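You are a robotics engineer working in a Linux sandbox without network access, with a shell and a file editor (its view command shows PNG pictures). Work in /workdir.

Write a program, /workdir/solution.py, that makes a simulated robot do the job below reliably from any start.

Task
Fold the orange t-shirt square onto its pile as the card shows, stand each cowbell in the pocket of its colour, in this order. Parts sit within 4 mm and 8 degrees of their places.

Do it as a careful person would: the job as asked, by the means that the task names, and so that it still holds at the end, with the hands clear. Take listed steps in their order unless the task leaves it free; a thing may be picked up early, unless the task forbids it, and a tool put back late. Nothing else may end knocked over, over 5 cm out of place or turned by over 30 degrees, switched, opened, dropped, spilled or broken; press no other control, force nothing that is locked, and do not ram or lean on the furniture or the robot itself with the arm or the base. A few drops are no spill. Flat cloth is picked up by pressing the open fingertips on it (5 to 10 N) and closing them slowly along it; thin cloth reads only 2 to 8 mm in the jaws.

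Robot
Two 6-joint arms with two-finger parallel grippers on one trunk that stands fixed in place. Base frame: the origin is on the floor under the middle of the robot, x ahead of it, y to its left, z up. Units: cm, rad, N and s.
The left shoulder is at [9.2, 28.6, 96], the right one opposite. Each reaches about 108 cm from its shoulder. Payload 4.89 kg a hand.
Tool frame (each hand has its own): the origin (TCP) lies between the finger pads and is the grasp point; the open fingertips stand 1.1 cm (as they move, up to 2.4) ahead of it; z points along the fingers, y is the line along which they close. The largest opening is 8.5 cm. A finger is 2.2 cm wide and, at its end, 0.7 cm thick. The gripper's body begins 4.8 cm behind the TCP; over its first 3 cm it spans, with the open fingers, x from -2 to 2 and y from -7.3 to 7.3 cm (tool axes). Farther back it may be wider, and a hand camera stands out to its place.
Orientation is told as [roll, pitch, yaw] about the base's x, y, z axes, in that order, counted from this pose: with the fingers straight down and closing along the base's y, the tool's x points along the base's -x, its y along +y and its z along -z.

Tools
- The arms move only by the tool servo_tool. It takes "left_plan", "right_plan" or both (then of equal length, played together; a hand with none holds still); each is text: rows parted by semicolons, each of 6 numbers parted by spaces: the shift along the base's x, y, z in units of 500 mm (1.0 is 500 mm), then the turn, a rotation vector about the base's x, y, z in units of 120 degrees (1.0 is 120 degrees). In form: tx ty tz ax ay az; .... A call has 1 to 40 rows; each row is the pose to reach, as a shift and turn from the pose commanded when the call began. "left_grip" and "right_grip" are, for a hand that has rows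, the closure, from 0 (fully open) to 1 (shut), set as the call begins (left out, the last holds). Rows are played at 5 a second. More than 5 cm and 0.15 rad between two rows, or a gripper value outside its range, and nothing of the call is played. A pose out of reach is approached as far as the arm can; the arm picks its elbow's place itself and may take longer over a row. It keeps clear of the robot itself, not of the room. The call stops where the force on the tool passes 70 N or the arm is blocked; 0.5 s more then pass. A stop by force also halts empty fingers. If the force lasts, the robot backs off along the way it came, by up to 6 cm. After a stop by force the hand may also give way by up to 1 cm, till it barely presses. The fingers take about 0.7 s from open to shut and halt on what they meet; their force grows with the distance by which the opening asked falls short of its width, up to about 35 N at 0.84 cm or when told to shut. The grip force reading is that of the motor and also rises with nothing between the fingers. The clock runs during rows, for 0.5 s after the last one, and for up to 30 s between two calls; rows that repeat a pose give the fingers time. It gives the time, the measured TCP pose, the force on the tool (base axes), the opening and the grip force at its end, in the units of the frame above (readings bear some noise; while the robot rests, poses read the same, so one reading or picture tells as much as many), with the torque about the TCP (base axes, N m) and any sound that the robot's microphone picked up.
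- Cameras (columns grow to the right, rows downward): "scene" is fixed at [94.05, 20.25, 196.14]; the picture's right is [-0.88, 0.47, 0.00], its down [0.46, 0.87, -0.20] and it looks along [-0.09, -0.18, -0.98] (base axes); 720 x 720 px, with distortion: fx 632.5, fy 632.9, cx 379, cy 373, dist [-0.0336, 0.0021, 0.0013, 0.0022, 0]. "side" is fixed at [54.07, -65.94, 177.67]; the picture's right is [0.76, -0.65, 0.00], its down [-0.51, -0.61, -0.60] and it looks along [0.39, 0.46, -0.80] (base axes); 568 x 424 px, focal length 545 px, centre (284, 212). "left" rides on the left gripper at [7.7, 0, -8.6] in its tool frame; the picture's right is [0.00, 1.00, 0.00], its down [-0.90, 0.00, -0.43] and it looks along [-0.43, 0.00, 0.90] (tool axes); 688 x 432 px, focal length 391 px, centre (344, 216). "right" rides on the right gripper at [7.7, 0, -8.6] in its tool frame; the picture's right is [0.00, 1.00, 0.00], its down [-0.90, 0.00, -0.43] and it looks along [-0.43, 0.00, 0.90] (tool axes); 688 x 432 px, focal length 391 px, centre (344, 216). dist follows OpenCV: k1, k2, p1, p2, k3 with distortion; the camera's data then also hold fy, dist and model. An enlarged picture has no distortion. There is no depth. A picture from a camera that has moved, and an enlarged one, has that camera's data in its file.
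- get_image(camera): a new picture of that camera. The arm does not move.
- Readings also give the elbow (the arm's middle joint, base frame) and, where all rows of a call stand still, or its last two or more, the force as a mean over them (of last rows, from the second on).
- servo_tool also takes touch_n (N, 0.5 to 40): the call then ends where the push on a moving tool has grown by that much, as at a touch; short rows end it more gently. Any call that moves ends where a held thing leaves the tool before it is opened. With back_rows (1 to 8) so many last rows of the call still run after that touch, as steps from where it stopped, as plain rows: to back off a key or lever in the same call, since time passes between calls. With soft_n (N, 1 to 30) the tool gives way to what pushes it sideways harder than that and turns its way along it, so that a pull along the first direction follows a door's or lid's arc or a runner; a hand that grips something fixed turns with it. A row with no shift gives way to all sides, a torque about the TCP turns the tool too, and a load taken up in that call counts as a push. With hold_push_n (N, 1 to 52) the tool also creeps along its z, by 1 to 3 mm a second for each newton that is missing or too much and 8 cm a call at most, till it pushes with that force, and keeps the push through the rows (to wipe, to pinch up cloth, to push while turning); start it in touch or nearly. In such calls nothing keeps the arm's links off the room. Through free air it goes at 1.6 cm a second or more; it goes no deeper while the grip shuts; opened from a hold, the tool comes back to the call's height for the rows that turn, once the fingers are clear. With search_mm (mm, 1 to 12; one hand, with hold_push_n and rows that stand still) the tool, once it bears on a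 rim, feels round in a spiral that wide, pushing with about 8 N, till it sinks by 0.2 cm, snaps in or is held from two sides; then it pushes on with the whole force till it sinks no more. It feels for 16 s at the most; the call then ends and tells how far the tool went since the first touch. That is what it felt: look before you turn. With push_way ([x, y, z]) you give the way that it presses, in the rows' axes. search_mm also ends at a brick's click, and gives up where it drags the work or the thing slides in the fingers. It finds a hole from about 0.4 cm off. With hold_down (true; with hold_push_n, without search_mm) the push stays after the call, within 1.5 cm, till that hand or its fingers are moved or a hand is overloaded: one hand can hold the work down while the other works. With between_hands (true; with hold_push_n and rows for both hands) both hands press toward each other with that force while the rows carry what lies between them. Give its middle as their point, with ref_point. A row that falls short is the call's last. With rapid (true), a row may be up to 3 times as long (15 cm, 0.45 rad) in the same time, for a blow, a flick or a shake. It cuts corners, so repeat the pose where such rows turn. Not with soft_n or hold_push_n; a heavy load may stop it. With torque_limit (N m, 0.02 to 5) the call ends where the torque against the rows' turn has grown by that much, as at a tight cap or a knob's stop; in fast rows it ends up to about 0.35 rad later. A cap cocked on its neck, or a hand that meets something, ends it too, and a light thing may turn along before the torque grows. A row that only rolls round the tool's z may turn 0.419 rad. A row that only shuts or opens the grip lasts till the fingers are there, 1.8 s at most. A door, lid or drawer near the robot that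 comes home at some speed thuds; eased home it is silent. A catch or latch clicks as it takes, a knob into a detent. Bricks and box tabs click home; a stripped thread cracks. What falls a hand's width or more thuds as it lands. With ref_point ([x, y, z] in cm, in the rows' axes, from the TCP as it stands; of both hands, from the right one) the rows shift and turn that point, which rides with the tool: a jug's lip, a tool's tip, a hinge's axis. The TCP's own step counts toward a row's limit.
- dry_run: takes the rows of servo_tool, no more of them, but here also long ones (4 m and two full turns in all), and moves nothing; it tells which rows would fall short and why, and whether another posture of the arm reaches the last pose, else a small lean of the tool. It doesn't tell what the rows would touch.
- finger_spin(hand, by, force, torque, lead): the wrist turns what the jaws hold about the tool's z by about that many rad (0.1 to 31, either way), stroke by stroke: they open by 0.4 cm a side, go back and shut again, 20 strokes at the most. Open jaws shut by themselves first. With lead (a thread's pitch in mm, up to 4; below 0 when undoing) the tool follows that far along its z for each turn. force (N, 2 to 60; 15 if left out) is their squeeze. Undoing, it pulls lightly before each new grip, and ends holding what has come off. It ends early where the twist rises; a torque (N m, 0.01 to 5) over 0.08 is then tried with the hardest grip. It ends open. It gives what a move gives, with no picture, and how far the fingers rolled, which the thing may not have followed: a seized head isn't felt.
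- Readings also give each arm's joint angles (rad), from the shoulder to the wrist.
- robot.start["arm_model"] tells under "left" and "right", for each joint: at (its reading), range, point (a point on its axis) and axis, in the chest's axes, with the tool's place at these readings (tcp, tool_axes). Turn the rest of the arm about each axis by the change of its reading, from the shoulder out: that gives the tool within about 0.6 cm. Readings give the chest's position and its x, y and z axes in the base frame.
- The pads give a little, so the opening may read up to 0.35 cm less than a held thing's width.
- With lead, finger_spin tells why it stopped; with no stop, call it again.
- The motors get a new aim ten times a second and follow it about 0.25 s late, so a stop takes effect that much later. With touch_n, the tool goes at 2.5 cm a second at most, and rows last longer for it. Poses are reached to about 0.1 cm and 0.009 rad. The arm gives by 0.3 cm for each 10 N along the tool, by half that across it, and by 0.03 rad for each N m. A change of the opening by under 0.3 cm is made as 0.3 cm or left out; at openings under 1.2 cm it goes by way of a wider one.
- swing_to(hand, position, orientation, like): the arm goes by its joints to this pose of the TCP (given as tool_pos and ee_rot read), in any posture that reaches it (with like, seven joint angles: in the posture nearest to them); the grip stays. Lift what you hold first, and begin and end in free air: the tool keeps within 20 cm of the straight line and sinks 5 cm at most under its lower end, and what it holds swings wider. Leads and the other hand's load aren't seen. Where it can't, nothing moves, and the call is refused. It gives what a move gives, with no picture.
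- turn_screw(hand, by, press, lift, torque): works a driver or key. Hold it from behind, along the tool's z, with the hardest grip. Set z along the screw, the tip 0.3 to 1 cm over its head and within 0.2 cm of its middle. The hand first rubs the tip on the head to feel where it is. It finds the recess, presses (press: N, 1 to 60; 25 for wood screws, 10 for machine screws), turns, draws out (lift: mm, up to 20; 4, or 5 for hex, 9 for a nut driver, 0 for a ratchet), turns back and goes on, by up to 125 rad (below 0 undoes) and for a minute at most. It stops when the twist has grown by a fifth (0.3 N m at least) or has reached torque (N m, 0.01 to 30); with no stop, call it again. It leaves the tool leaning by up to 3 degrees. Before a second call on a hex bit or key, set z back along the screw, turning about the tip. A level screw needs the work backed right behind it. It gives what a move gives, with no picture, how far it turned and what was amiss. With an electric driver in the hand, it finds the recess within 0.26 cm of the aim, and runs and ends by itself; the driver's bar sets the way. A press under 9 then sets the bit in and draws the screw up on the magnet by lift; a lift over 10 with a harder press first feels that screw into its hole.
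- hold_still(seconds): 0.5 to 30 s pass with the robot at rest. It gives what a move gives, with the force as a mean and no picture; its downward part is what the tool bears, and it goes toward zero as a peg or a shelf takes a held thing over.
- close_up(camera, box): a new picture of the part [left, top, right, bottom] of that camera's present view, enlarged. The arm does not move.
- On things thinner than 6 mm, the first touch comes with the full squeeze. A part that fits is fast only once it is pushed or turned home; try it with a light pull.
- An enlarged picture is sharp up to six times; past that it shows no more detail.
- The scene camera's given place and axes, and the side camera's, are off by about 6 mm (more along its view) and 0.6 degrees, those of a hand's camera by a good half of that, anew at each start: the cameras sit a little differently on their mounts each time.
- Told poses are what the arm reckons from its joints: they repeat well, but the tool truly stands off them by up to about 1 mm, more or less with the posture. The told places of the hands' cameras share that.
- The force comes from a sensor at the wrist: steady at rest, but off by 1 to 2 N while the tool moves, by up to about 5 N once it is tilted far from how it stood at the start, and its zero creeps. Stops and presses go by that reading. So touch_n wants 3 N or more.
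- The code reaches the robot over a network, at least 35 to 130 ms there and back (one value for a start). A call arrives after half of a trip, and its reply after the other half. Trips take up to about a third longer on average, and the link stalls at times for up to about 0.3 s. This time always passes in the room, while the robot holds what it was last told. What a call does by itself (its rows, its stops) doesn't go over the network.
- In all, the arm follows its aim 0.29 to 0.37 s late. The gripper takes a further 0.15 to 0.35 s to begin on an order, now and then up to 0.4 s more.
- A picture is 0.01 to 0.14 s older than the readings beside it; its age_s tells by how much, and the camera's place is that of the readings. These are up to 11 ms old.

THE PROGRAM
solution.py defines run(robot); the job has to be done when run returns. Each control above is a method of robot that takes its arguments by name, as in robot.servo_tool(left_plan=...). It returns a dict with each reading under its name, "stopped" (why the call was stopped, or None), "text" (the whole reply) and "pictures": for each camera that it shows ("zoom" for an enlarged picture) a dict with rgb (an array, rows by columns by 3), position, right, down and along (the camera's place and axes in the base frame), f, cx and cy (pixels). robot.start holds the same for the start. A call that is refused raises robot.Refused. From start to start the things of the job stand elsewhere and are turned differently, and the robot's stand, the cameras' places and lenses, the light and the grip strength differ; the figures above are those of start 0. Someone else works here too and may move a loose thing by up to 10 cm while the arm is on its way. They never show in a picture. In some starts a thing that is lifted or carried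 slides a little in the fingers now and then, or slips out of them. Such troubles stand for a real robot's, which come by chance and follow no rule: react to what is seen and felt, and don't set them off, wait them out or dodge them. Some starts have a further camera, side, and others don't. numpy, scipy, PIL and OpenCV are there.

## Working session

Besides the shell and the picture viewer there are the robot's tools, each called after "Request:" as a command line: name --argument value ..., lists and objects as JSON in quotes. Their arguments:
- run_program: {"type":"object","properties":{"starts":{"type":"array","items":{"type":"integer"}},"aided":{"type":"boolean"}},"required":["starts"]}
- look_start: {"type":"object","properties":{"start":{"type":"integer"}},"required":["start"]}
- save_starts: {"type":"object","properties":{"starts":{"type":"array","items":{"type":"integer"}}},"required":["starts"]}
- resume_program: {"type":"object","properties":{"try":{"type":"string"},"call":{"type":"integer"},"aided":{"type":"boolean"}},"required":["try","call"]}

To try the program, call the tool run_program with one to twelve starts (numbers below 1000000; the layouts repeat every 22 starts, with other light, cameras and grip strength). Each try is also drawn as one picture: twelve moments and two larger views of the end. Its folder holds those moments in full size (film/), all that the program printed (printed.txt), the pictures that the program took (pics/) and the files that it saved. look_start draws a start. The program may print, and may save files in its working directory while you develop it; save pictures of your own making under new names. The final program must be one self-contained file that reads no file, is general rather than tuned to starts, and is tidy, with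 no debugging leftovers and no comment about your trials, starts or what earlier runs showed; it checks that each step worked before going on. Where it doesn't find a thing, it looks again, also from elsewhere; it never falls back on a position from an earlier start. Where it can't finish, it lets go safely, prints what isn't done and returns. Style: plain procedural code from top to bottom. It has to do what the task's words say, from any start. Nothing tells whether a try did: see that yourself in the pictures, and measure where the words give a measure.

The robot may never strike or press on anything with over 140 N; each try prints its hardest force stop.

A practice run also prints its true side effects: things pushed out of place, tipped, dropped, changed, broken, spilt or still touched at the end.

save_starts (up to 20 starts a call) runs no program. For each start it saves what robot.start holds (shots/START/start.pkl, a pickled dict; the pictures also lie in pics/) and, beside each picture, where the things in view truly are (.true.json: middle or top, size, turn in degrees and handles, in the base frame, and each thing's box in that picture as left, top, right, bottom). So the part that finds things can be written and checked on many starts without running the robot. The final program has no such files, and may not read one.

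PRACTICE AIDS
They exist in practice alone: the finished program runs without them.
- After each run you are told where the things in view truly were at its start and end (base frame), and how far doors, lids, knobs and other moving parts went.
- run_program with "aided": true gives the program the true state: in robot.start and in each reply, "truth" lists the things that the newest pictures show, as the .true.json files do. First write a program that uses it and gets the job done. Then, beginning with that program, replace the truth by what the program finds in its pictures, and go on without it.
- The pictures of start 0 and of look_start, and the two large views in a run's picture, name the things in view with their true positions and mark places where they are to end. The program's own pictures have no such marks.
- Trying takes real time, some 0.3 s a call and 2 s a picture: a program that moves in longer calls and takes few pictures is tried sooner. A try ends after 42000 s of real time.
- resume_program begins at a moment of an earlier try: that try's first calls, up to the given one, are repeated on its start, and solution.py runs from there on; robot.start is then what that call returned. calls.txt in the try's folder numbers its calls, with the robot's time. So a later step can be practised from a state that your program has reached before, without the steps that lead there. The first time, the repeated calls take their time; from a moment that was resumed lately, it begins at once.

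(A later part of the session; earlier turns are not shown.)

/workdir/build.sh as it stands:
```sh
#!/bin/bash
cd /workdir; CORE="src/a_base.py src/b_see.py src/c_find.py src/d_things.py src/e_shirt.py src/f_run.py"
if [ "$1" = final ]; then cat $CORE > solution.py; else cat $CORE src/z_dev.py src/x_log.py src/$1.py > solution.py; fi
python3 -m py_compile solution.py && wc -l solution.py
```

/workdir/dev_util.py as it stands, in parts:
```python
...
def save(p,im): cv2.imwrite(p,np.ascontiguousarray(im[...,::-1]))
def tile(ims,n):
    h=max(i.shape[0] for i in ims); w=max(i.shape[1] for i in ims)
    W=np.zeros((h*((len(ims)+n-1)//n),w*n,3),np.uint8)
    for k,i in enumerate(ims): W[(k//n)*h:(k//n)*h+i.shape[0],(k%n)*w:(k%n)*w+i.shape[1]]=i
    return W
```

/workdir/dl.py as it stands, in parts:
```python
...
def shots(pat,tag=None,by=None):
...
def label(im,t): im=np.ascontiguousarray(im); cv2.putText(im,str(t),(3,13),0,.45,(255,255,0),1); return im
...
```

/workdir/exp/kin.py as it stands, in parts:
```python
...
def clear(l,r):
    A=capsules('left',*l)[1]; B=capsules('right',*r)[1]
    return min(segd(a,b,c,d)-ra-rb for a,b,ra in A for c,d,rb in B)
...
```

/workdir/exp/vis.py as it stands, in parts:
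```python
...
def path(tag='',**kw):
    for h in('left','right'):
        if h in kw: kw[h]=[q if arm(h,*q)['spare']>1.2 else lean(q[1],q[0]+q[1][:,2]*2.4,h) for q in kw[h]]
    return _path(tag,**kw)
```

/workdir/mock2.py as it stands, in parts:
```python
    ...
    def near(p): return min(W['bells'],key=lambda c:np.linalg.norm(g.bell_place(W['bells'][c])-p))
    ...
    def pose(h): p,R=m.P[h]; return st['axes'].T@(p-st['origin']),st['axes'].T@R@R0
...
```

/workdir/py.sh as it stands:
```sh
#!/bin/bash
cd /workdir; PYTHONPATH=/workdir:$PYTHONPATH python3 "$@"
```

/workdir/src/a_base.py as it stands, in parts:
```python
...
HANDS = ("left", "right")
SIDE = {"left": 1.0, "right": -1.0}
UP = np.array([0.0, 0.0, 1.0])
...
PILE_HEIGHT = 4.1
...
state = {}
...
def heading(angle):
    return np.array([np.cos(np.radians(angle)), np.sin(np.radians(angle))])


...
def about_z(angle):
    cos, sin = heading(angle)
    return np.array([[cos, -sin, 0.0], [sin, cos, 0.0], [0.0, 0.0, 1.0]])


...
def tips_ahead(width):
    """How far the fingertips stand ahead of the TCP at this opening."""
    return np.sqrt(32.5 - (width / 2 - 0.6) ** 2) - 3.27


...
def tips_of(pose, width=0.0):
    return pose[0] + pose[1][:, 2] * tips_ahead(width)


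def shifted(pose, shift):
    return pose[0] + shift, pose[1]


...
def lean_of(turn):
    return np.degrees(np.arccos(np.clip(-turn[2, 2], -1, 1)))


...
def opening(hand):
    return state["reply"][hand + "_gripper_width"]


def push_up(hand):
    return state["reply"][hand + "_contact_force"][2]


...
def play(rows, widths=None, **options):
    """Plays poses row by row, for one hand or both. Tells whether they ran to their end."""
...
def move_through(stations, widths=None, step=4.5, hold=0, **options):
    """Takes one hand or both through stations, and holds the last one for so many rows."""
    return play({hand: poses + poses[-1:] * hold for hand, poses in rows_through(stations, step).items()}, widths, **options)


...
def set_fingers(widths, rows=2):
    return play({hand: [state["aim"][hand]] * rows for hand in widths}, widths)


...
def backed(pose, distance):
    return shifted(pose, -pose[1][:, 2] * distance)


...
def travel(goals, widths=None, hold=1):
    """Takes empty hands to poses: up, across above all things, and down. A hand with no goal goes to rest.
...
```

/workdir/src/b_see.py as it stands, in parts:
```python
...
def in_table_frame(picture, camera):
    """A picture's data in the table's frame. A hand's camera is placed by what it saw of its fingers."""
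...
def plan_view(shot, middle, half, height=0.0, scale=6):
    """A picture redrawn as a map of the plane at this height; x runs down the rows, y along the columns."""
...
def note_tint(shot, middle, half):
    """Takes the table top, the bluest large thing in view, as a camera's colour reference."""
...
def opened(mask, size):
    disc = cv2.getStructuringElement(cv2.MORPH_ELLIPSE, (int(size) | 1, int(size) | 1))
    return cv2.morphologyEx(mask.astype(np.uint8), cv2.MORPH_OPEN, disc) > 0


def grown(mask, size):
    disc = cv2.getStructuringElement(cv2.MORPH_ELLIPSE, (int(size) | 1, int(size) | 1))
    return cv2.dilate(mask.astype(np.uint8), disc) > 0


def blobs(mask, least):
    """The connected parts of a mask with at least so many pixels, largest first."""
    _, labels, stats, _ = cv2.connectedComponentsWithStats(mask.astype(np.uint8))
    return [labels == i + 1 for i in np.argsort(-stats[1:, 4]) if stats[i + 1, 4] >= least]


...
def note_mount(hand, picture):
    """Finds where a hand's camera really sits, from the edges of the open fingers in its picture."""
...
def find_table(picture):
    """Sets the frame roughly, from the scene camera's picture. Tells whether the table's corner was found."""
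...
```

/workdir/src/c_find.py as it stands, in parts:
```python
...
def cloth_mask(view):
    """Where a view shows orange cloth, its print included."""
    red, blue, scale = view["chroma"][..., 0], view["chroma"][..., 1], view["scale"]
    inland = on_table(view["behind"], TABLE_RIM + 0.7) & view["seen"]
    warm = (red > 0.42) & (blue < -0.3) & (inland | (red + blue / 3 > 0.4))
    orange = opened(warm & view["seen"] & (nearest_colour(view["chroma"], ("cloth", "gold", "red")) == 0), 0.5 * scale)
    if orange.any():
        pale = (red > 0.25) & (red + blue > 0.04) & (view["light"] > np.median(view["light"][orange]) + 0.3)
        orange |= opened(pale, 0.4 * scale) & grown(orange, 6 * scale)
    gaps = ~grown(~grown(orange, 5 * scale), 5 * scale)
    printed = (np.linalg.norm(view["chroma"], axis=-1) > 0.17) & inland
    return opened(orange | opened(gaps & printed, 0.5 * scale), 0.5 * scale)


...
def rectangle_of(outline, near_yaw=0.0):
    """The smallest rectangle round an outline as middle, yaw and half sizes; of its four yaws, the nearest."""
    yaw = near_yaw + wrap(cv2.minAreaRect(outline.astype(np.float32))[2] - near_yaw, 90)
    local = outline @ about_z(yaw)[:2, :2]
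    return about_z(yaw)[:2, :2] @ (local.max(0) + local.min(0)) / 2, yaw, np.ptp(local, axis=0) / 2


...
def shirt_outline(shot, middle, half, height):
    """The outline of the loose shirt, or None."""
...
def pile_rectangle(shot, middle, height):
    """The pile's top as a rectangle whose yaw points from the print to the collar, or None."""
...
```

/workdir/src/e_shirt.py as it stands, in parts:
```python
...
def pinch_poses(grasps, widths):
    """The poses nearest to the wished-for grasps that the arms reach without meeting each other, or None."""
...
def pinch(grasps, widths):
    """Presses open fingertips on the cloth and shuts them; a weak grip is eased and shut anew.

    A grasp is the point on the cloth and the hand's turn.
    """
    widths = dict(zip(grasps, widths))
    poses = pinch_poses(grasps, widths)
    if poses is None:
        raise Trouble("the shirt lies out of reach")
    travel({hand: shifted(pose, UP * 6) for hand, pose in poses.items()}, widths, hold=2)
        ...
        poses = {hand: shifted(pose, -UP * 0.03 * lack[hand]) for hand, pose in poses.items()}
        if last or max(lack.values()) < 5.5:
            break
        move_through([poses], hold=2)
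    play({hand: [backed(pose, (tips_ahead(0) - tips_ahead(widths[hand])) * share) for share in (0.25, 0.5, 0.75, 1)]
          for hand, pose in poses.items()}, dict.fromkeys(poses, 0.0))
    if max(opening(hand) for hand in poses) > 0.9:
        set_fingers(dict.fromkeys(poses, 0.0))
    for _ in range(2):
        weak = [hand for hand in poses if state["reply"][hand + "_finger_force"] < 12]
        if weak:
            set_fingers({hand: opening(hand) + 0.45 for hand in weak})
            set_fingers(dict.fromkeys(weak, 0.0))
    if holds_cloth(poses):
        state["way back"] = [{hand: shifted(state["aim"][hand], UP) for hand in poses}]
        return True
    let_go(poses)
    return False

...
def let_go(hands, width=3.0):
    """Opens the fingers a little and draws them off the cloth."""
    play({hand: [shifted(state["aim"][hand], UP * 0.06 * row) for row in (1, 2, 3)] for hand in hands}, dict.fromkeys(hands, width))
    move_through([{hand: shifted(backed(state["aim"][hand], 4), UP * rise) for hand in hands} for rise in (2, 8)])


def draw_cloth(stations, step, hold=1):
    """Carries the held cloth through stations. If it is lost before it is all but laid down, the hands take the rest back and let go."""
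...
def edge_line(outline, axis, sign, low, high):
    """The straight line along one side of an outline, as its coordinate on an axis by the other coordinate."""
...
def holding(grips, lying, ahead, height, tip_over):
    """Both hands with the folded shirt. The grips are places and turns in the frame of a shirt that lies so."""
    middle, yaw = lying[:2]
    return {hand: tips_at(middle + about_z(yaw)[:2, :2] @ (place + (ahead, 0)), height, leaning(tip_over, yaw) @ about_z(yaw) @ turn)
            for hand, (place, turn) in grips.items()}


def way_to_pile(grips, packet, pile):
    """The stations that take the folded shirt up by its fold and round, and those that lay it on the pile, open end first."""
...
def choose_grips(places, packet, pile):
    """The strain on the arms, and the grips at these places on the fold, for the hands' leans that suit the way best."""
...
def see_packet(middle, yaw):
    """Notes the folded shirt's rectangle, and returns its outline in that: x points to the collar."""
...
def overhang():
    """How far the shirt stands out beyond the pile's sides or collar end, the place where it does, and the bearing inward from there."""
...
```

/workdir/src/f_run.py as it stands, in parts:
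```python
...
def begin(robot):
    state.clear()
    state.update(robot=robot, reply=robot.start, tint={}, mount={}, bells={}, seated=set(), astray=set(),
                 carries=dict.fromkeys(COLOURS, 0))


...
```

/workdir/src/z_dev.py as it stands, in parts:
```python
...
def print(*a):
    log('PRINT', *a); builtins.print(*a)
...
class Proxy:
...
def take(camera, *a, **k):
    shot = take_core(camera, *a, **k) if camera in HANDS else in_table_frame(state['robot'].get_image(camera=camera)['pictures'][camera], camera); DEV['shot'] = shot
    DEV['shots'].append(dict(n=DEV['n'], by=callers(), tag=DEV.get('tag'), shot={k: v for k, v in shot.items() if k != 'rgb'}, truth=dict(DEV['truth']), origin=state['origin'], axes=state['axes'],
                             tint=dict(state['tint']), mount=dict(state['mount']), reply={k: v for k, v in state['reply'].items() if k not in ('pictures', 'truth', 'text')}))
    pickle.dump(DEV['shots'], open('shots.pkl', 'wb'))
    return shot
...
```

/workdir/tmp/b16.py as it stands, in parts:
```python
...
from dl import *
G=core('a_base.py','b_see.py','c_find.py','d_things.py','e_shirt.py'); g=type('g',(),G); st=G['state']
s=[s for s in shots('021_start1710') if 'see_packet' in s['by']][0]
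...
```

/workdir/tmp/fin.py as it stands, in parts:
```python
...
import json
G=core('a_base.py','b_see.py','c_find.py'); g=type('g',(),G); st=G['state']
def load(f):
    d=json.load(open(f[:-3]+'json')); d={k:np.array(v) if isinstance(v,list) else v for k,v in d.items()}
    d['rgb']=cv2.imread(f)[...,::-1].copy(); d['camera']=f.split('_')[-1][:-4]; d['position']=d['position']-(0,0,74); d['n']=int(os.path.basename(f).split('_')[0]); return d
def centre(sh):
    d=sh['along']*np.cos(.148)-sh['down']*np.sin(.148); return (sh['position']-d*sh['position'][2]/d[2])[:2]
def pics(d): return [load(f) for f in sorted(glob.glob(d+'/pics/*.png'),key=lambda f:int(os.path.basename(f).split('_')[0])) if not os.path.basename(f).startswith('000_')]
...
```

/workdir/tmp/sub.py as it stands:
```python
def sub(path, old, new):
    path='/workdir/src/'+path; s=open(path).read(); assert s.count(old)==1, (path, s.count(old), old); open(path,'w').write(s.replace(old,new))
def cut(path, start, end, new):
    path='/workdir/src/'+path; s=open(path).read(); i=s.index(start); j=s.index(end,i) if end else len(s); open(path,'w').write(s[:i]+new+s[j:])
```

```bash
cd /workdir && cat > tmp/ed.py <<'EOF'
from sub import *
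sub('e_shirt.py', '''    for _ in range(2):
        weak = [hand for hand in poses if state["reply"][hand + "_finger_force"] < 12]
''', '''    for _ in range(2):
        weak = [hand for hand in poses if opening(hand) < 0.25 and state["reply"][hand + "_finger_force"] < 12]
''')
sub('e_shirt.py', 'a weak grip is eased and shut anew', 'a weak grip on a thin hold is eased and shut anew')
EOF
PYTHONPATH=tmp python3 tmp/ed.py
cat > src/x_lift.py <<'EOF'

import json
V = json.load(open('/workdir/tmp/variant.json'))
def saved(name):
    f = V['dir'] + '/pics/' + name
    d = {k: np.array(v) if isinstance(v, list) else v for k, v in json.load(open(f + '.json')).items()}
    d['rgb'] = cv2.imread(f + '.png')[..., ::-1].copy(); return d
def snap(*cams):
    DEV['tag'] = 'snap'
    for c in cams: take(c)
    DEV['tag'] = None
def pinch2(grasps, widths, yaw):
    widths = dict(zip(grasps, widths))
    poses = pinch_poses(grasps, widths)
    travel({hand: shifted(pose, UP * 6) for hand, pose in poses.items()}, widths, hold=2)
    free = {hand: push_up(hand) for hand in poses}
    move_through([{hand: shifted(pose, UP * 1.5) for hand, pose in poses.items()}, poses], step=3, hold=2)
    if V.get('snap'): snap('left', 'right')
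    for last in (False, False, False, True):
        lack = {hand: V.get('force', 7.0) - (push_up(hand) - free[hand]) for hand in poses}
        poses = {hand: shifted(pose, -UP * 0.03 * lack[hand]) for hand, pose in poses.items()}
        if last or max(lack.values()) < 5.5:
            break
        move_through([poses], hold=2)
    steps = V.get('steps', [1.0]); done = 0
    for upto in steps:
        play({hand: [shifted(backed(pose, tips_ahead(widths[hand] * (1 - share)) - tips_ahead(widths[hand])), np.append(heading(yaw) * V.get('follow', 0) * widths[hand] / 2 * share, V.get('rise', 0) * share))
                     for share in np.linspace(done, upto, 5 if len(steps) == 1 else 3)[1:]] for hand, pose in poses.items()}, {hand: widths[hand] * (1 - upto) for hand in poses})
        done = upto
    if max(opening(hand) for hand in poses) > 0.9:
        set_fingers(dict.fromkeys(poses, 0.0))
    if V.get('snap'): snap('left', 'right')
    state["way back"] = [{hand: shifted(state["aim"][hand], UP) for hand in poses}]
def run(robot):
    robot = Proxy(robot); begin(robot)
    find_table(saved('000_scene'))
    state['board'] = np.array([300., 300.]), 0.0
    pic = robot.start['pictures']['right']; note_mount('right', pic); note_tint(in_table_frame(pic, 'right'), (30, -60), (28, 58))
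    state['packet'] = tf(V['packet'])[:2], 90.0, np.array([11., 9.5])
    state['pile'] = pile_rectangle(in_table_frame(pic, 'right'), tf(V['pile'])[:2], PILE_HEIGHT); log('PILE', *state['pile'], V)
    middle, yaw, _ = state["pile"]
    target = middle - 0.2 * heading(yaw + 90), yaw
    outline = see_packet(*state["packet"][:2])
    packet, depth = state["packet"], V.get('depth', 3.3)
    fold = edge_line(outline, 0, -1, 3 - packet[2][1], packet[2][1] - 3)
    places = {}
    for hand, side in SIDE.items():
        across = edge_line(outline, 1, side, fold(0) + 2, fold(0) + 9)(fold(0) + 3) - V.get('inset', 2.2) * side
        places[hand] = np.array([fold(across) + depth, across])
    grips, width = choose_grips(places, packet, target)[1], depth + V.get('out', 0.8)
    log('GRIPS', *['%s %s lean %d' % (h[0], np.round(p, 1).tolist(), lean_of(t)) for h, (p, t) in grips.items()])
    pinch2({hand: (tips_of(pose), pose[1]) for hand, pose in holding(grips, packet, -width / 2, V.get('z', 0.15), V.get('tip', 10)).items()}, (width, width), packet[1])
    lift, lay = way_to_pile(grips, packet, target)
    draw_cloth(lift, 2.6, 3)
    if V.get('snap'): snap('left', 'right', 'side')
    draw_cloth(lay, 1.6)
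    let_go(HANDS)
    overhang()
EOF
cat > tmp/c.py <<'EOF'
exec(open('/workdir/tmp/fin.py').read().split("if __name__")[0])
for s in pics('/workdir/runs/028_start1863'):
    if s['n'] in (102,104): print(s['n'],centre(s))
EOF
./py.sh tmp/c.py
```

```text
102 [ 63.78928603 -43.15845245]
104 [64.41434766 -6.12689851]
```

```bash
cd /workdir && cat > tmp/var.sh <<'EOF'
#!/bin/bash
echo "{\"dir\":\"/workdir/runs/028_start1863\",\"pile\":[63.8,-43.2],\"packet\":[64.4,-6.1]${1:+,$1}}" > /workdir/tmp/variant.json; cat /workdir/tmp/variant.json
EOF
chmod +x tmp/var.sh; tmp/var.sh '"snap":1'; ./build.sh x_lift
```

```text
{"dir":"/workdir/runs/028_start1863","pile":[63.8,-43.2],"packet":[64.4,-6.1],"snap":1}
2145 solution.py
```

Request:
resume_program --try "028_start1863" --call 75

```text
start 1863: the program ran to its end; ended at 242 s after 18 calls; force stops 0; side effects: prize pile was pushed out of place; picture: runs/029_start1863/film.png
truly, at the start (base frame, cm): orange t-shirt middle [68.9, -31.5, 77.5], its own corners (two of the hem, then the upper outer ends) [[64.6, -33.2, 74.3], [68.8, -32.8, 74.1], [75.2, -37.3, 74.1], [64.4, -22.1, 74.1]], the middle of its top edge [73.7, -28.8, 74.6], 20% lying open; prize board middle [67.3, 20.0, 75.2], turned 0.0 degrees; gold cowbell middle [57.5, 19.3, 76.9], turned -3.0 degrees; silver cowbell middle [57.4, 33.7, 76.9], turned -80.0 degrees; red cowbell middle [58.0, -2.4, 76.9], turned -10.0 degrees; green cowbell middle [85.3, 16.3, 76.9], turned 55.0 degrees; blue cowbell middle [57.2, 26.7, 76.9], turned -126.0 degrees
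truly, at the end (base frame, cm): orange t-shirt middle [63.4, -43.0, 79.6], its own corners (two of the hem, then the upper outer ends) [[75.1, -41.0, 78.9], [74.7, -44.0, 79.1], [57.2, -43.3, 79.3], [64.6, -38.7, 80.5]], the middle of its top edge [74.4, -42.7, 79.8], 25% lying open; prize board middle [67.4, 24.5, 75.2], turned 1.0 degrees; gold cowbell middle [57.5, 19.3, 76.9], turned -3.0 degrees; silver cowbell middle [57.4, 33.7, 76.9], turned -80.0 degrees; red cowbell middle [76.7, 13.6, 76.9], turned -8.0 degrees; green cowbell middle [85.3, 16.3, 76.9], turned 55.0 degrees; blue cowbell middle [57.2, 26.7, 76.9], turned -126.0 degrees; folded orange t-shirt middle [64.7, -43.9, 77.1], turned -85.0 degrees; folded orange t-shirt middle [65.9, -43.2, 75.0], turned -88.0 degrees
```

```bash
cd /workdir; d=$(ls -d runs/* | tail -1); echo $d; cut -c1-200 $d/log.txt; ls $d/pics | grep png | tr '\n' ' '
```

```text
runs/029_start1863
PILE [10.58, -82.88] 4.57 [10.7, 9.03] {'dir': '/workdir/runs/028_start1863', 'pile': [63.8, -43.2], 'packet': [64.4, -6.1], 'snap': 1}
001 travel<look<look_at_shirt t=210.9 real=2379   | l [9.1, -45.0, 30.7] F[0.1, -0.2, -0.3] w8.48 g0 | r [-4.5, -89.9, 28.2] F[-0.1, -0.1, 0.2] w8.53 g0
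SHIRT see_packet x 2.07 19.9 y -55.77 -33.94 area 339.06 rect [11.03, -44.87] -2.77 [8.87, 10.73] TRUE 
PACKET [11.03, -44.87] 87.23 [10.73, 8.87]
GRIPS l [-7.4, 6.1] lean 36 r [-7.2, -5.8] lean 12
003 travel<pinch2 t=216.6 real=2405   | l [4.5, -54.0, 6.6] F[-0.7, 1.7, 0.8] w4.08 g0 | r [16.4, -54.4, 6.3] F[-0.4, 1.0, -0.8] w4.16 g0
004 pinch2 t=218.3 real=2453   | l [4.5, -54.0, 1.0] F[-0.5, 2.1, 10.4] w4.13 g1 | r [16.4, -54.4, 0.7] F[-3.2, 0.1, 9.1] w4.21 g1
007 pinch2 t=219.8 real=2542   | l [4.6, -54.0, 1.2] F[0.1, 4.9, 12.5] w0.59 g34 | r [16.4, -54.3, 0.7] F[-1.5, 1.7, 6.8] w0.68 g34
010 draw_cloth t=227.5 real=2889   | l [24.2, -75.9, 24.6] F[1.2, -0.2, -1.1] w0.57 g34 | r [25.3, -87.7, 24.5] F[-0.4, -0.6, 1.2] w0.59 g34
014 draw_cloth t=232.9 real=3065   | l [1.5, -77.7, 6.0] F[1.8, 0.2, -0.9] w0.57 g34 | r [2.6, -89.5, 5.9] F[0.4, -0.7, 1.8] w0.59 g34
015 let_go t=234.8 real=3110   | l [1.4, -77.6, 6.2] F[1.8, 0.5, -1.5] w2.97 g0 | r [2.6, -89.5, 6.2] F[0.0, -1.4, 1.4] w3.00 g0
016 let_go t=236.2 real=3136   | l [-0.8, -75.4, 16.6] F[0.5, 0.4, -1.2] w2.97 g0 | r [0.1, -90.5, 17.2] F[-0.1, -1.3, 1.5] w3.00 g0
017 travel<look<stack_outline t=241.5 real=3147   | l [-4.0, 12.4, 27.0] F[-0.1, -0.3, -0.4] w2.97 g0 | r [10.8, -82.9, 30.8] F[0.1, 0.5, -0.2] w8.48 g0
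STACK [11.34, -82.24] 1.1 [11.11, 9.46] 
OVERHANG [1.4, 0.64, 0.04, -0.1] at [11.87, 4.44]  
103_right.png 105_left.png 109_left.png 110_right.png 112_left.png 113_right.png 115_left.png 116_right.png 117_side.png 123_right.png 
```

```bash
cd /workdir && cat > tmp/m.py <<'EOF'
from dl import *
d=sys.argv[1]; out=[]
for n in sys.argv[2:]:
    im=cv2.imread(glob.glob('/workdir/runs/'+d+'/pics/'+n+'_*.png')[0])[...,::-1]
    if im.shape[1]==688: im=cv2.resize(im[130:432,150:540],None,fx=1.3,fy=1.3)
    out.append(label(cv2.resize(im,(507,393)),n))
save('/workdir/tmp/a.jpg',tile(out,3))
EOF
./py.sh tmp/m.py '029*' 109 112 115 110 113 116 117 123 105
```

```text
(no output)
```

View /workdir/tmp/a.jpg

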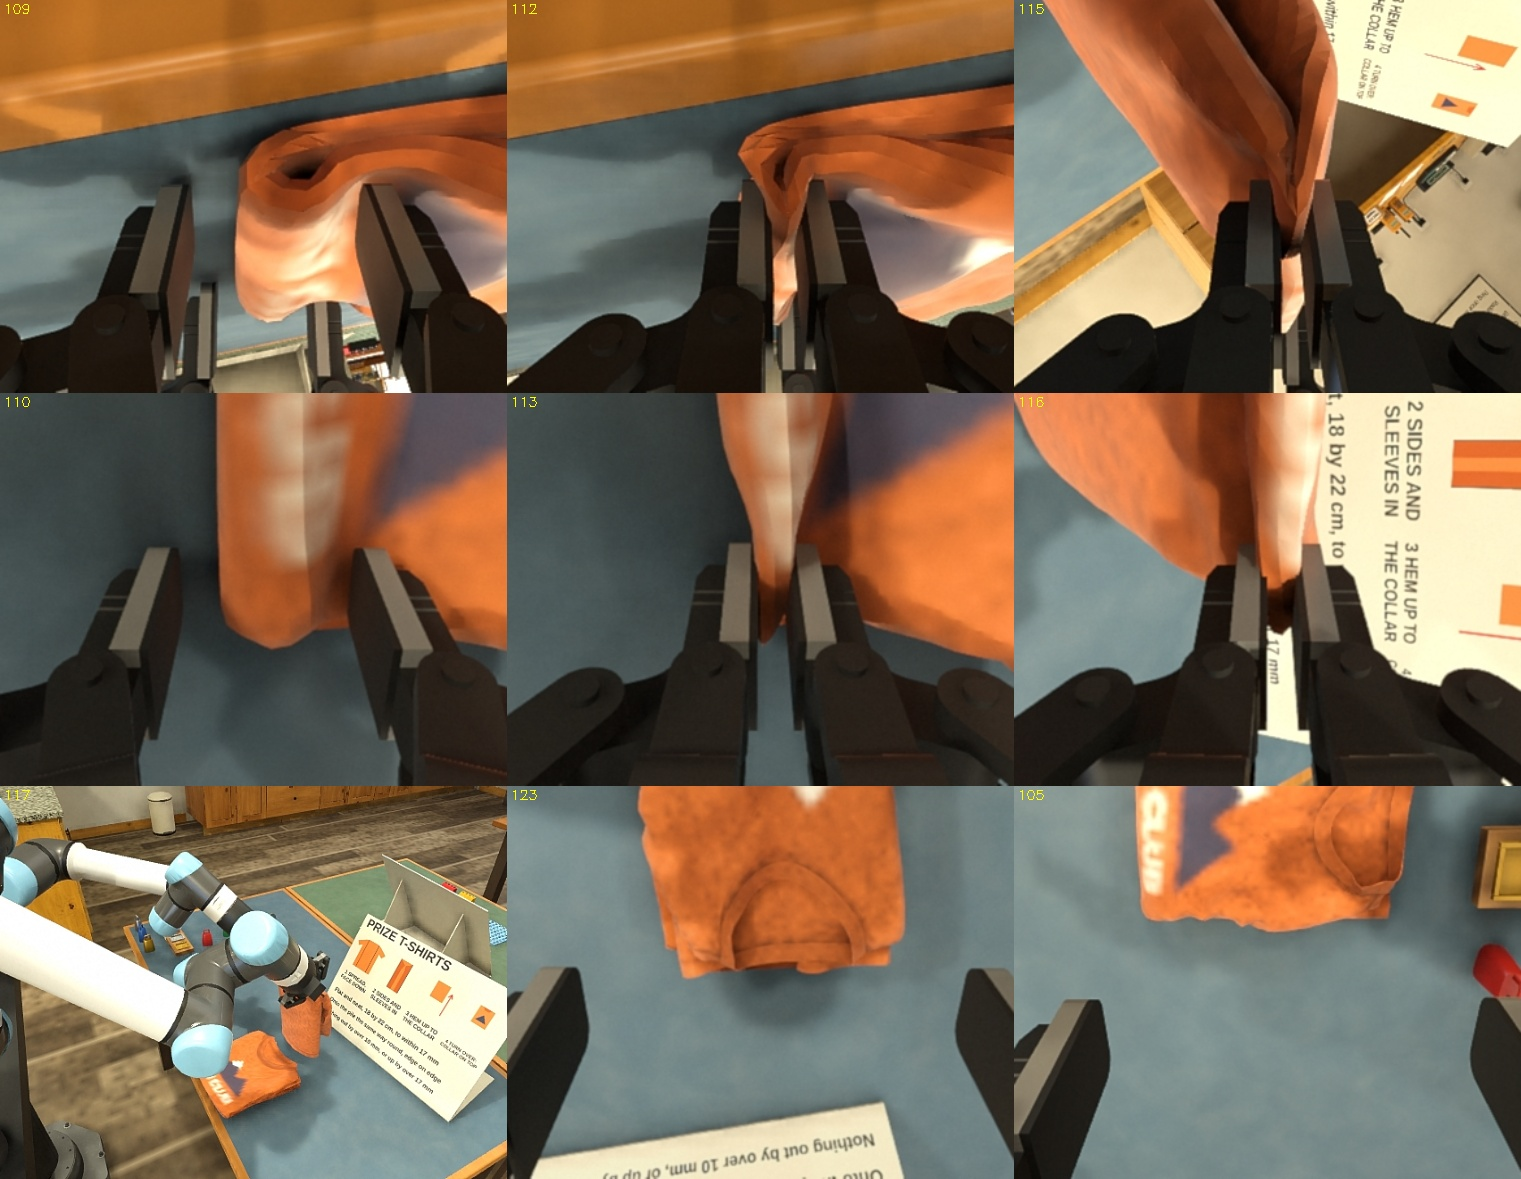

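```bash
cd /workdir && cat > tmp/re.py <<'EOF'
exec(open('/workdir/tmp/fin.py').read().split("if __name__")[0])
from scipy.spatial.transform import Rotation as Rot
def raw(f):
    d=load(f); d['position']=d['position']+(0,0,74); return d
A=np.radians(25.5)
C=np.array([[0,1,0],[-np.cos(A),0,-np.sin(A)],[-np.sin(A),0,np.cos(A)]]).T
def fake(p):
    R=np.stack([p['right'],p['down'],p['along']],1)@C.T; u,_,v=np.linalg.svd(R); R=u@v
    h=p['camera']; st['reply'][h+'_tool_pos']=p['position']-R@g.CAMERA_MOUNT; st['reply'][h+'_ee_rot']=Rot.from_matrix(R@g.FINGERS_DOWN).as_euler('xyz')
def start(d):
    st.clear(); st.update(tint={},mount={},reply={h+k:np.zeros(3) for h in g.HANDS for k in('_tool_pos','_ee_rot')},board=(np.array([300.,300.]),0.),pile=(np.array([300.,300.]),0.,np.ones(2)))
    g.find_table(raw(d+'/pics/000_scene.png'))
def shot(f):
    p=raw(f); fake(p); h=p['camera']
    if h not in st['mount']: g.note_mount(h,p)
    if h not in st['tint']: g.note_tint(g.in_table_frame(p,h),(30,-60),(28,58))
    return g.in_table_frame(p,h)
if __name__=='__main__':
    d='/workdir/runs/028_start1863'; e='/workdir/runs/029_start1863'
    for names in ([d+'/pics/002_left.png',d+'/pics/005_right.png',d+'/pics/102_right.png',d+'/pics/104_left.png'],[d+'/pics/102_right.png',e+'/pics/105_left.png']):
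        start(d); S=[shot(f) for f in names]
        o=g.shirt_outline(S[-1],np.array([11,-45.]),20,1.0); print(st['mount'],st['tint'],g.rectangle_of(o,90))
        st['packet']=g.rectangle_of(o,90); print(g.pile_rectangle(S[-2],np.array([10.6,-83.]),4.1))
EOF
cp tmp/re.py tmp/rex.py; rm tmp/re.py; ./py.sh tmp/rex.py
```

```text
{'left': array([ 7.76, -0.58, -8.14]), 'right': array([ 7.08, -0.3 , -8.26])} {'scene': array([-0.15780687,  0.        ], dtype=float32), 'left': array([-0.13353157, -0.01418495], dtype=float32), 'right': array([-0.1436429,  0.       ], dtype=float32)} (array([ 11.19716232, -44.86975526]), 87.22978973388672, array([10.67836733,  8.82301071]))
(array([ 10.62363901, -82.7125976 ]), 4.0856218338012695, array([10.7      ,  9.0056271]))
{'right': array([ 7.08, -0.3 , -8.28]), 'left': array([ 7.82, -0.58, -8.24])} {'scene': array([-0.15780687,  0.        ], dtype=float32), 'right': array([-0.14107847, -0.00623035], dtype=float32), 'left': array([-0.13554573, -0.01428604], dtype=float32)} (array([ 11.13952322, -44.83874003]), 87.22978973388672, array([10.79248074,  8.88208143]))
(array([ 10.62363899, -82.71259735]), 4.0856218338012695, array([10.7       ,  9.00562734]))
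```

```bash
cd /workdir && tmp/var.sh '"snap":1,"follow":0.9,"steps":[0.3,0.6,1.0]'
```

```text
{"dir":"/workdir/runs/028_start1863","pile":[63.8,-43.2],"packet":[64.4,-6.1],"snap":1,"follow":0.9,"steps":[0.3,0.6,1.0]}
```

Request:
resume_program --try "028_start1863" --call 75

```text
start 1863: the program ran to its end; ended at 245 s after 20 calls; force stops 0; side effects: prize pile was pushed out of place; picture: runs/030_start1863/film.png
truly, at the start (base frame, cm): orange t-shirt middle [68.9, -31.5, 77.5], its own corners (two of the hem, then the upper outer ends) [[64.6, -33.2, 74.3], [68.8, -32.8, 74.1], [75.2, -37.3, 74.1], [64.4, -22.1, 74.1]], the middle of its top edge [73.7, -28.8, 74.6], 20% lying open; prize board middle [67.3, 20.0, 75.2], turned 0.0 degrees; gold cowbell middle [57.5, 19.3, 76.9], turned -3.0 degrees; silver cowbell middle [57.4, 33.7, 76.9], turned -80.0 degrees; red cowbell middle [58.0, -2.4, 76.9], turned -10.0 degrees; green cowbell middle [85.3, 16.3, 76.9], turned 55.0 degrees; blue cowbell middle [57.2, 26.7, 76.9], turned -126.0 degrees
truly, at the end (base frame, cm): orange t-shirt middle [64.9, -43.2, 79.5], its own corners (two of the hem, then the upper outer ends) [[79.3, -40.5, 75.4], [75.9, -47.0, 79.4], [59.3, -42.6, 79.0], [65.2, -38.2, 80.3]], the middle of its top edge [74.3, -43.5, 79.2], 27% lying open; prize board middle [67.4, 24.5, 75.2], turned 1.0 degrees; gold cowbell middle [57.5, 19.3, 76.9], turned -3.0 degrees; silver cowbell middle [57.4, 33.7, 76.9], turned -80.0 degrees; red cowbell middle [76.7, 13.6, 76.9], turned -8.0 degrees; green cowbell middle [85.3, 16.3, 76.9], turned 55.0 degrees; blue cowbell middle [57.2, 26.7, 76.9], turned -126.0 degrees; folded orange t-shirt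 middle [64.7, -43.9, 77.1], turned -85.0 degrees; folded orange t-shirt middle [65.9, -43.2, 75.0], turned -88.0 degrees
```

```bash
cd /workdir; d=$(ls -d runs/* | tail -1); echo $d; cut -c1-200 $d/log.txt | tail -13; ls $d/pics | grep png | tr '\n' ' '
```

```text
runs/030_start1863
GRIPS l [-5.2, 6.0] lean 36 r [-5.8, -5.7] lean 12
003 travel<pinch2 t=216.7 real=20   | l [4.7, -51.8, 6.6] F[-1.2, 1.6, 0.8] w4.08 g0 | r [16.4, -52.9, 6.3] F[-0.5, 0.7, -0.4] w4.16 g0
004 pinch2 t=218.9 real=55   | l [4.8, -52.1, 1.3] F[0.5, -1.0, 15.1] w4.24 g3 | r [16.4, -53.0, 0.7] F[-0.1, -0.1, 7.6] w4.21 g2
007 pinch2 t=220.7 real=95   | l [4.8, -51.5, 1.4] F[-0.9, -1.9, 12.6] w2.81 g3 | r [16.4, -52.5, 0.7] F[-0.3, -1.4, 8.8] w2.97 g2
008 pinch2 t=222.5 real=144   | l [4.8, -50.9, 1.3] F[-0.7, -1.4, 11.4] w1.67 g3 | r [16.5, -51.9, 0.6] F[-0.2, -0.7, 7.1] w1.67 g3
009 pinch2 t=224.3 real=187   | l [4.8, -50.2, 1.3] F[0.0, -0.6, 10.4] w0.51 g22 | r [16.5, -51.1, 0.6] F[-2.7, -1.1, 9.5] w0.68 g24
012 draw_cloth t=231.7 real=374   | l [24.6, -75.9, 22.8] F[1.0, -0.4, -0.8] w0.41 g33 | r [25.0, -87.5, 22.8] F[-0.5, -0.1, 0.8] w0.59 g22
016 draw_cloth t=236.7 real=516   | l [3.6, -77.6, 6.0] F[1.5, 0.3, -0.6] w0.41 g34 | r [4.0, -89.2, 5.9] F[1.1, 0.0, 1.7] w0.59 g22
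017 let_go t=238.4 real=546   | l [3.6, -77.5, 6.2] F[1.3, 0.6, -1.3] w3.00 g0 | r [4.0, -89.2, 6.2] F[0.2, -1.3, 2.0] w3.00 g0
018 let_go t=239.9 real=562   | l [1.3, -75.3, 16.7] F[1.2, 0.7, -1.6] w3.00 g0 | r [1.5, -90.3, 17.2] F[-0.4, -1.2, 1.7] w3.00 g0
019 travel<look<stack_outline t=245.2 real=571   | l [-4.0, 12.4, 27.0] F[0.2, -0.1, 0.2] w3.00 g0 | r [10.9, -82.8, 30.8] F[0.4, 0.5, -0.4] w8.53 g0
STACK [12.38, -82.36] 0.0 [12.2, 10.1] 
OVERHANG [3.59, 0.98, -0.4, 1.46] at [14.12, 3.08]  
104_right.png 106_left.png 110_left.png 111_right.png 115_left.png 116_right.png 119_left.png 120_right.png 121_side.png 127_right.png 
```

```bash
cd /workdir && cat > tmp/r2.py <<'EOF'
exec(open('/workdir/tmp/rex.py').read().split("\nif __name__")[0])
d='/workdir/runs/028_start1863'; out=[]
for names in ([d+'/pics/002_left.png',d+'/pics/104_left.png'],['/workdir/runs/029_start1863/pics/105_left.png'],['/workdir/runs/030_start1863/pics/106_left.png']):
    start(d); S=[shot(f) for f in names]
    o=g.shirt_outline(S[-1],np.array([11,-45.]),20,1.0); m,y,h=g.rectangle_of(o,90); loc=(o-m)@g.about_z(y)[:2,:2]
    print(g.edge_line(loc,0,-1,3-h[1],h[1]-3)([-6,6]),h)
    v=g.plan_view(S[-1],np.array([11,-45.]),14,1.0,16); im=v['rgb'].copy(); cv2.polylines(im,[np.round((o[:,::-1]-v['places'][0,0][::-1])*16).astype(np.int32)],True,(0,255,0),1); out.append(im[::-1,::-1])
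    v=g.plan_view(S[-1],np.array([11,-45.]),14,1.0,6); k=v['places'].shape[0]//2
    for j in range(12,40,3): print('   ',v['rgb'][k,j],v['chroma'][k,j].round(2),v['light'][k,j].round(2),end=';')
    print()
save('/workdir/tmp/a.jpg',tile(out,3))
EOF
./py.sh tmp/r2.py
```

```text
Traceback (most recent call last):
  File "/workdir/tmp/r2.py", line 6, in <module>
    print(g.edge_line(loc,0,-1,3-h[1],h[1]-3)([-6,6]),h)
          ^^^^^^^^^^^
AttributeError: type object 'g' has no attribute 'edge_line'
```

View /workdir/tmp/a.jpg

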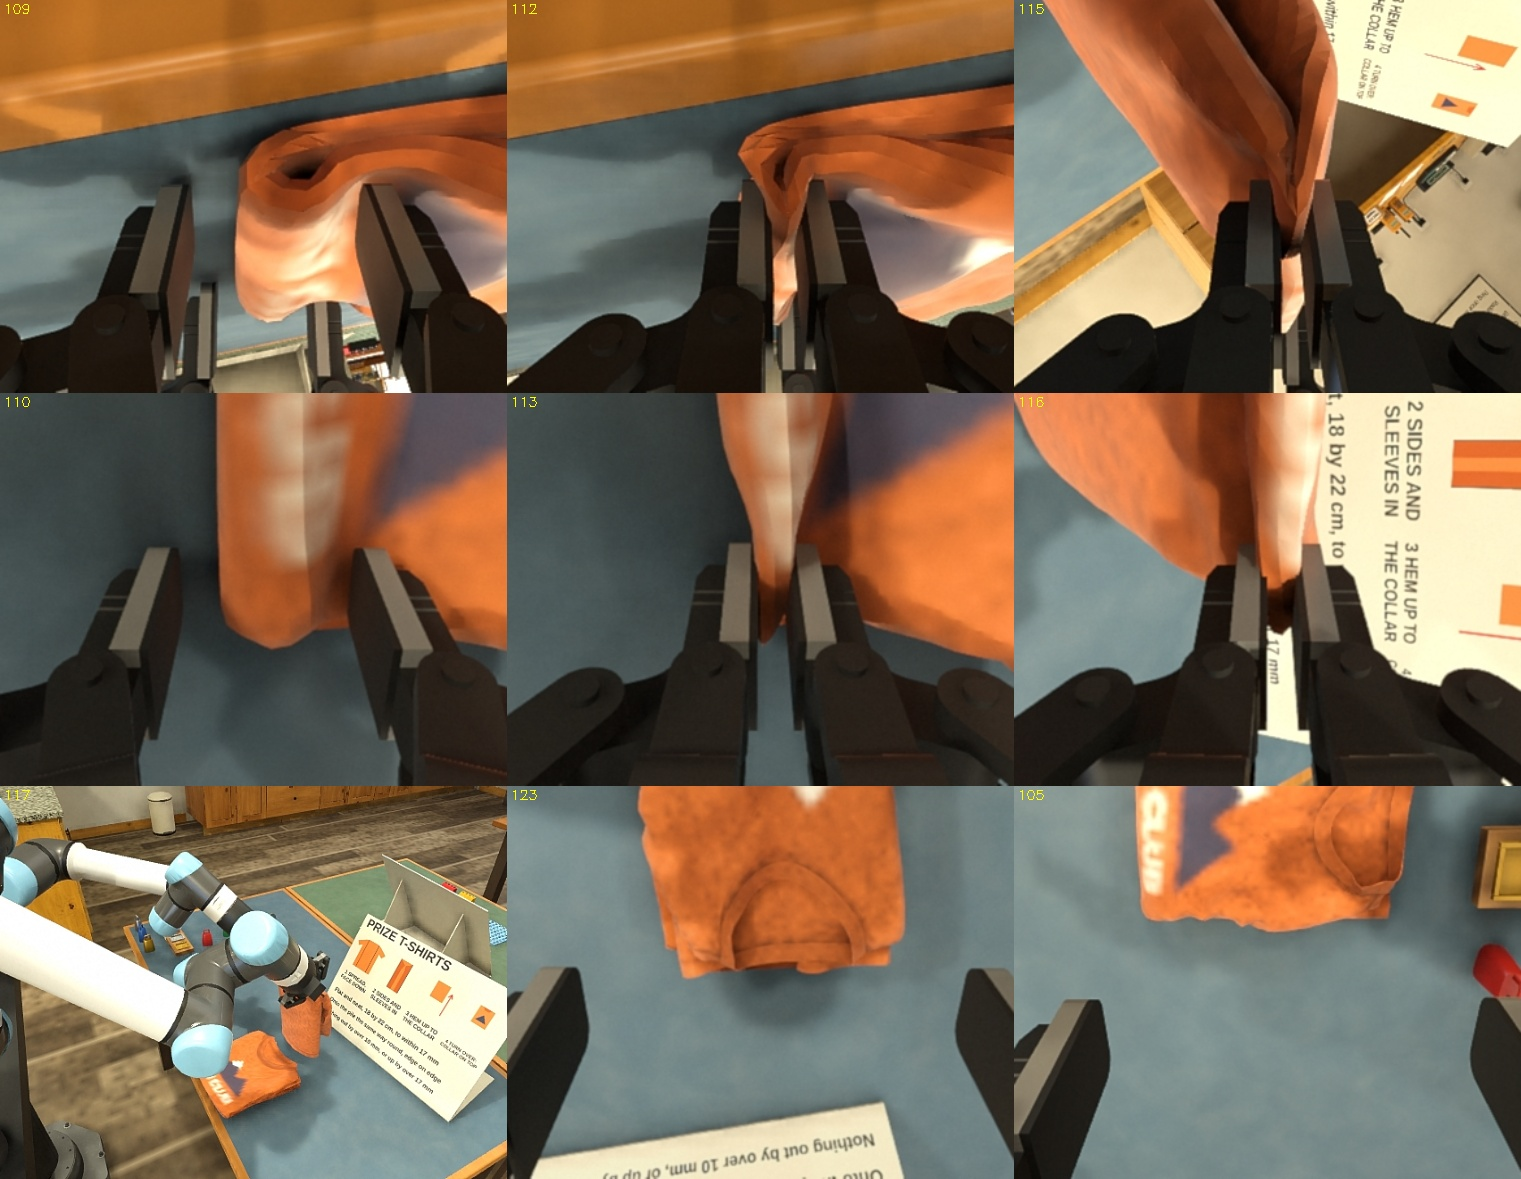

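```bash
cd /workdir && sed -i "s/G=core('a_base.py','b_see.py','c_find.py')/G=core('a_base.py','b_see.py','c_find.py','d_things.py','e_shirt.py')/" tmp/fin.py && ./py.sh tmp/r2.py
```

```text
[-9.17807857 -7.9024957 ] [10.67836733  8.82301071]
    [138 152 147] [ 0.04 -0.02] 5.0;    [141 152 147] [ 0.06 -0.02] 5.01;    [146 148 138] [ 0.12 -0.05] 4.99;    [252 206 145] [ 0.33 -0.33] 5.29;    [255 255 238] [ 0.13 -0.05] 5.53;    [255 255 238] [ 0.13 -0.05] 5.53;    [255 255 226] [ 0.13 -0.11] 5.51;    [255 225 158] [ 0.26 -0.33] 5.35;    [255 178  99] [ 0.49 -0.56] 5.13;    [240 147 107] [ 0.62 -0.3 ] 5.07;
[-10.54069787 -10.71101957] [10.79248074  8.88208143]
    [126 139 134] [ 0.04 -0.02] 4.91;    [128 139 134] [ 0.05 -0.02] 4.92;    [137 135 126] [ 0.15 -0.05] 4.91;    [250 188 133] [ 0.42 -0.33] 5.23;    [255 254 218] [ 0.14 -0.14] 5.5;    [255 252 215] [ 0.15 -0.14] 5.49;    [255 252 207] [ 0.15 -0.18] 5.48;    [255 207 145] [ 0.34 -0.34] 5.3;    [254 164  91] [ 0.57 -0.56] 5.07;    [228 137  96] [ 0.64 -0.33] 4.99;
[-9.09262975 -8.35883009] [10.71677577  8.89944162]
    [134 147 142] [ 0.04 -0.01] 4.97;    [136 147 141] [ 0.06 -0.02] 4.97;    [142 144 136] [ 0.12 -0.04] 4.97;    [249 197 142] [ 0.37 -0.3 ] 5.27;    [255 255 228] [ 0.13 -0.09] 5.52;    [255 254 227] [ 0.14 -0.09] 5.51;    [255 255 218] [ 0.13 -0.14] 5.5;    [255 219 158] [ 0.28 -0.3 ] 5.35;    [255 175 100] [ 0.51 -0.53] 5.12;    [238 145 102] [ 0.62 -0.32] 5.05;
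```

View /workdir/tmp/a.jpg

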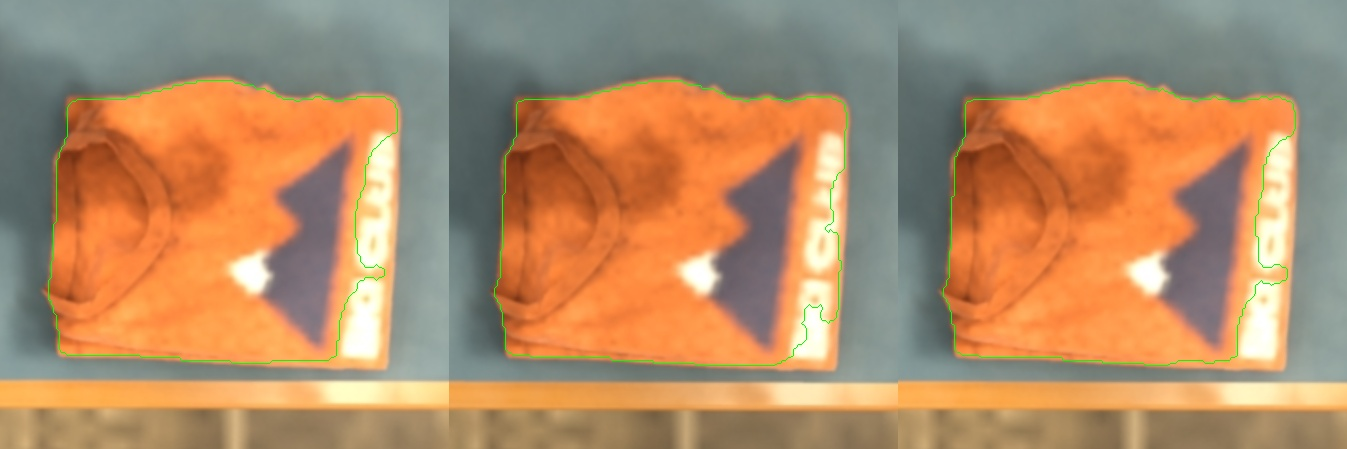

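```bash
cd /workdir && cat > tmp/ed.py <<'EOF'
from sub import *
sub('c_find.py', '''    warm = (red > 0.42) & (blue < -0.3) & (inland | (red + blue / 3 > 0.4))
''', '''    burnt = inland & (view["rgb"][..., 0] > 240)
    warm = (red > np.where(burnt, 0.3, 0.42)) & (blue < -0.3) & (inland | (red + blue / 3 > 0.4))
''')
sub('c_find.py', '''        orange |= opened(pale, 0.4 * scale) & grown(orange, 6 * scale)
''', '''        near = grown(orange, 6 * scale)
        lettering = [patch for patch in blobs(burnt & ~orange, scale) if near[patch].mean() > 0.9]
        orange = np.any([orange, opened(pale, 0.4 * scale) & near, *lettering], 0)
''')
sub('c_find.py', '''    """Where a view shows orange cloth, its print included."""''', '''    """Where a view shows orange cloth, its print included, even where strong light burns the colours out."""''')
EOF
PYTHONPATH=tmp python3 tmp/ed.py; ./py.sh tmp/r2.py | grep -v '^   '
cat > tmp/cm.py <<'EOF'
exec(open('/workdir/tmp/rex.py').read().split("\nif __name__")[0])
O={}; exec(''.join(open('/workdir/old/src_028/'+p).read() for p in ('a_base.py','b_see.py','c_find.py')),O)
res=[]
def fill(m):
    m=m.copy()
    for h in g.blobs(~m,1)[1:]: m|=h
    return g.opened(m,7)
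def test(sh,tag,h):
    v=g.plan_view(sh,centre(sh),28,h,5); a,b=fill(O['cloth_mask'](v)),fill(g.cloth_mask(v))
    dif=g.opened(a^b,3).sum()/25
    im=None
    if dif>1:
        im=v['rgb'].copy()
        for m,c in ((a,(0,0,255)),(b,(0,255,0))): cv2.drawContours(im,cv2.findContours(m.astype(np.uint8),cv2.RETR_EXTERNAL,cv2.CHAIN_APPROX_NONE)[0],-1,c,1)
        im=label(im[::-1,::-1],'%s %.0f'%(tag,dif))
    res.append((dif,tag,im))
for s in shots('02[01345]*'):
    if any(w in s['by'] for w in('look_at_shirt','see_heap','find_pile','stack_outline','survey_cloth')):
        st.clear(); st.update(origin=s['origin'],axes=s['axes'],reply=s['reply'],tint=dict(s['tint']),mount=dict(s['mount']))
        test(s['shot'],'%d %s'%(s['start'],s['by'].split('<')[1][:9]),4.0 if 'pile' in s['by'].split('<')[1] or 'stack' in s['by'] else 1.0)
for d in sorted(glob.glob('/workdir/runs/028*')):
    start(d)
    for f in sorted(glob.glob(d+'/pics/*.png'),key=lambda f:int(os.path.basename(f).split('_')[0])):
        if os.path.basename(f).startswith('000'): continue
        if raw(f)['position'][2]<105: continue
        test(shot(f),d[-4:]+' '+os.path.basename(f)[:5],2.0)
res.sort(key=lambda r:-r[0]); print(len(res),sum(r[0]>1 for r in res),[round(r[0]) for r in res[:40]])
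save('/workdir/tmp/a.jpg',tile([r[2] for r in res[:24] if r[2] is not None],6))
EOF
time ./py.sh tmp/cm.py
```

```text
[-10.59751199 -10.61149167] [10.72804014  8.82301071]
[-10.60808186 -10.75570603] [10.79248074  8.88208143]
[-10.66679221 -10.70142095] [10.78308332  8.87805389]
964 110 [1040, 989, 758, 568, 59, 48, 46, 40, 40, 35, 33, 32, 31, 31, 30, 27, 26, 25, 25, 24, 22, 21, 20, 19, 19, 18, 18, 18, 18, 17, 16, 16, 15, 14, 14, 13, 13, 12, 12, 12]
real	2m5.142s
user	2m0.100s
sys	0m7.469s
```

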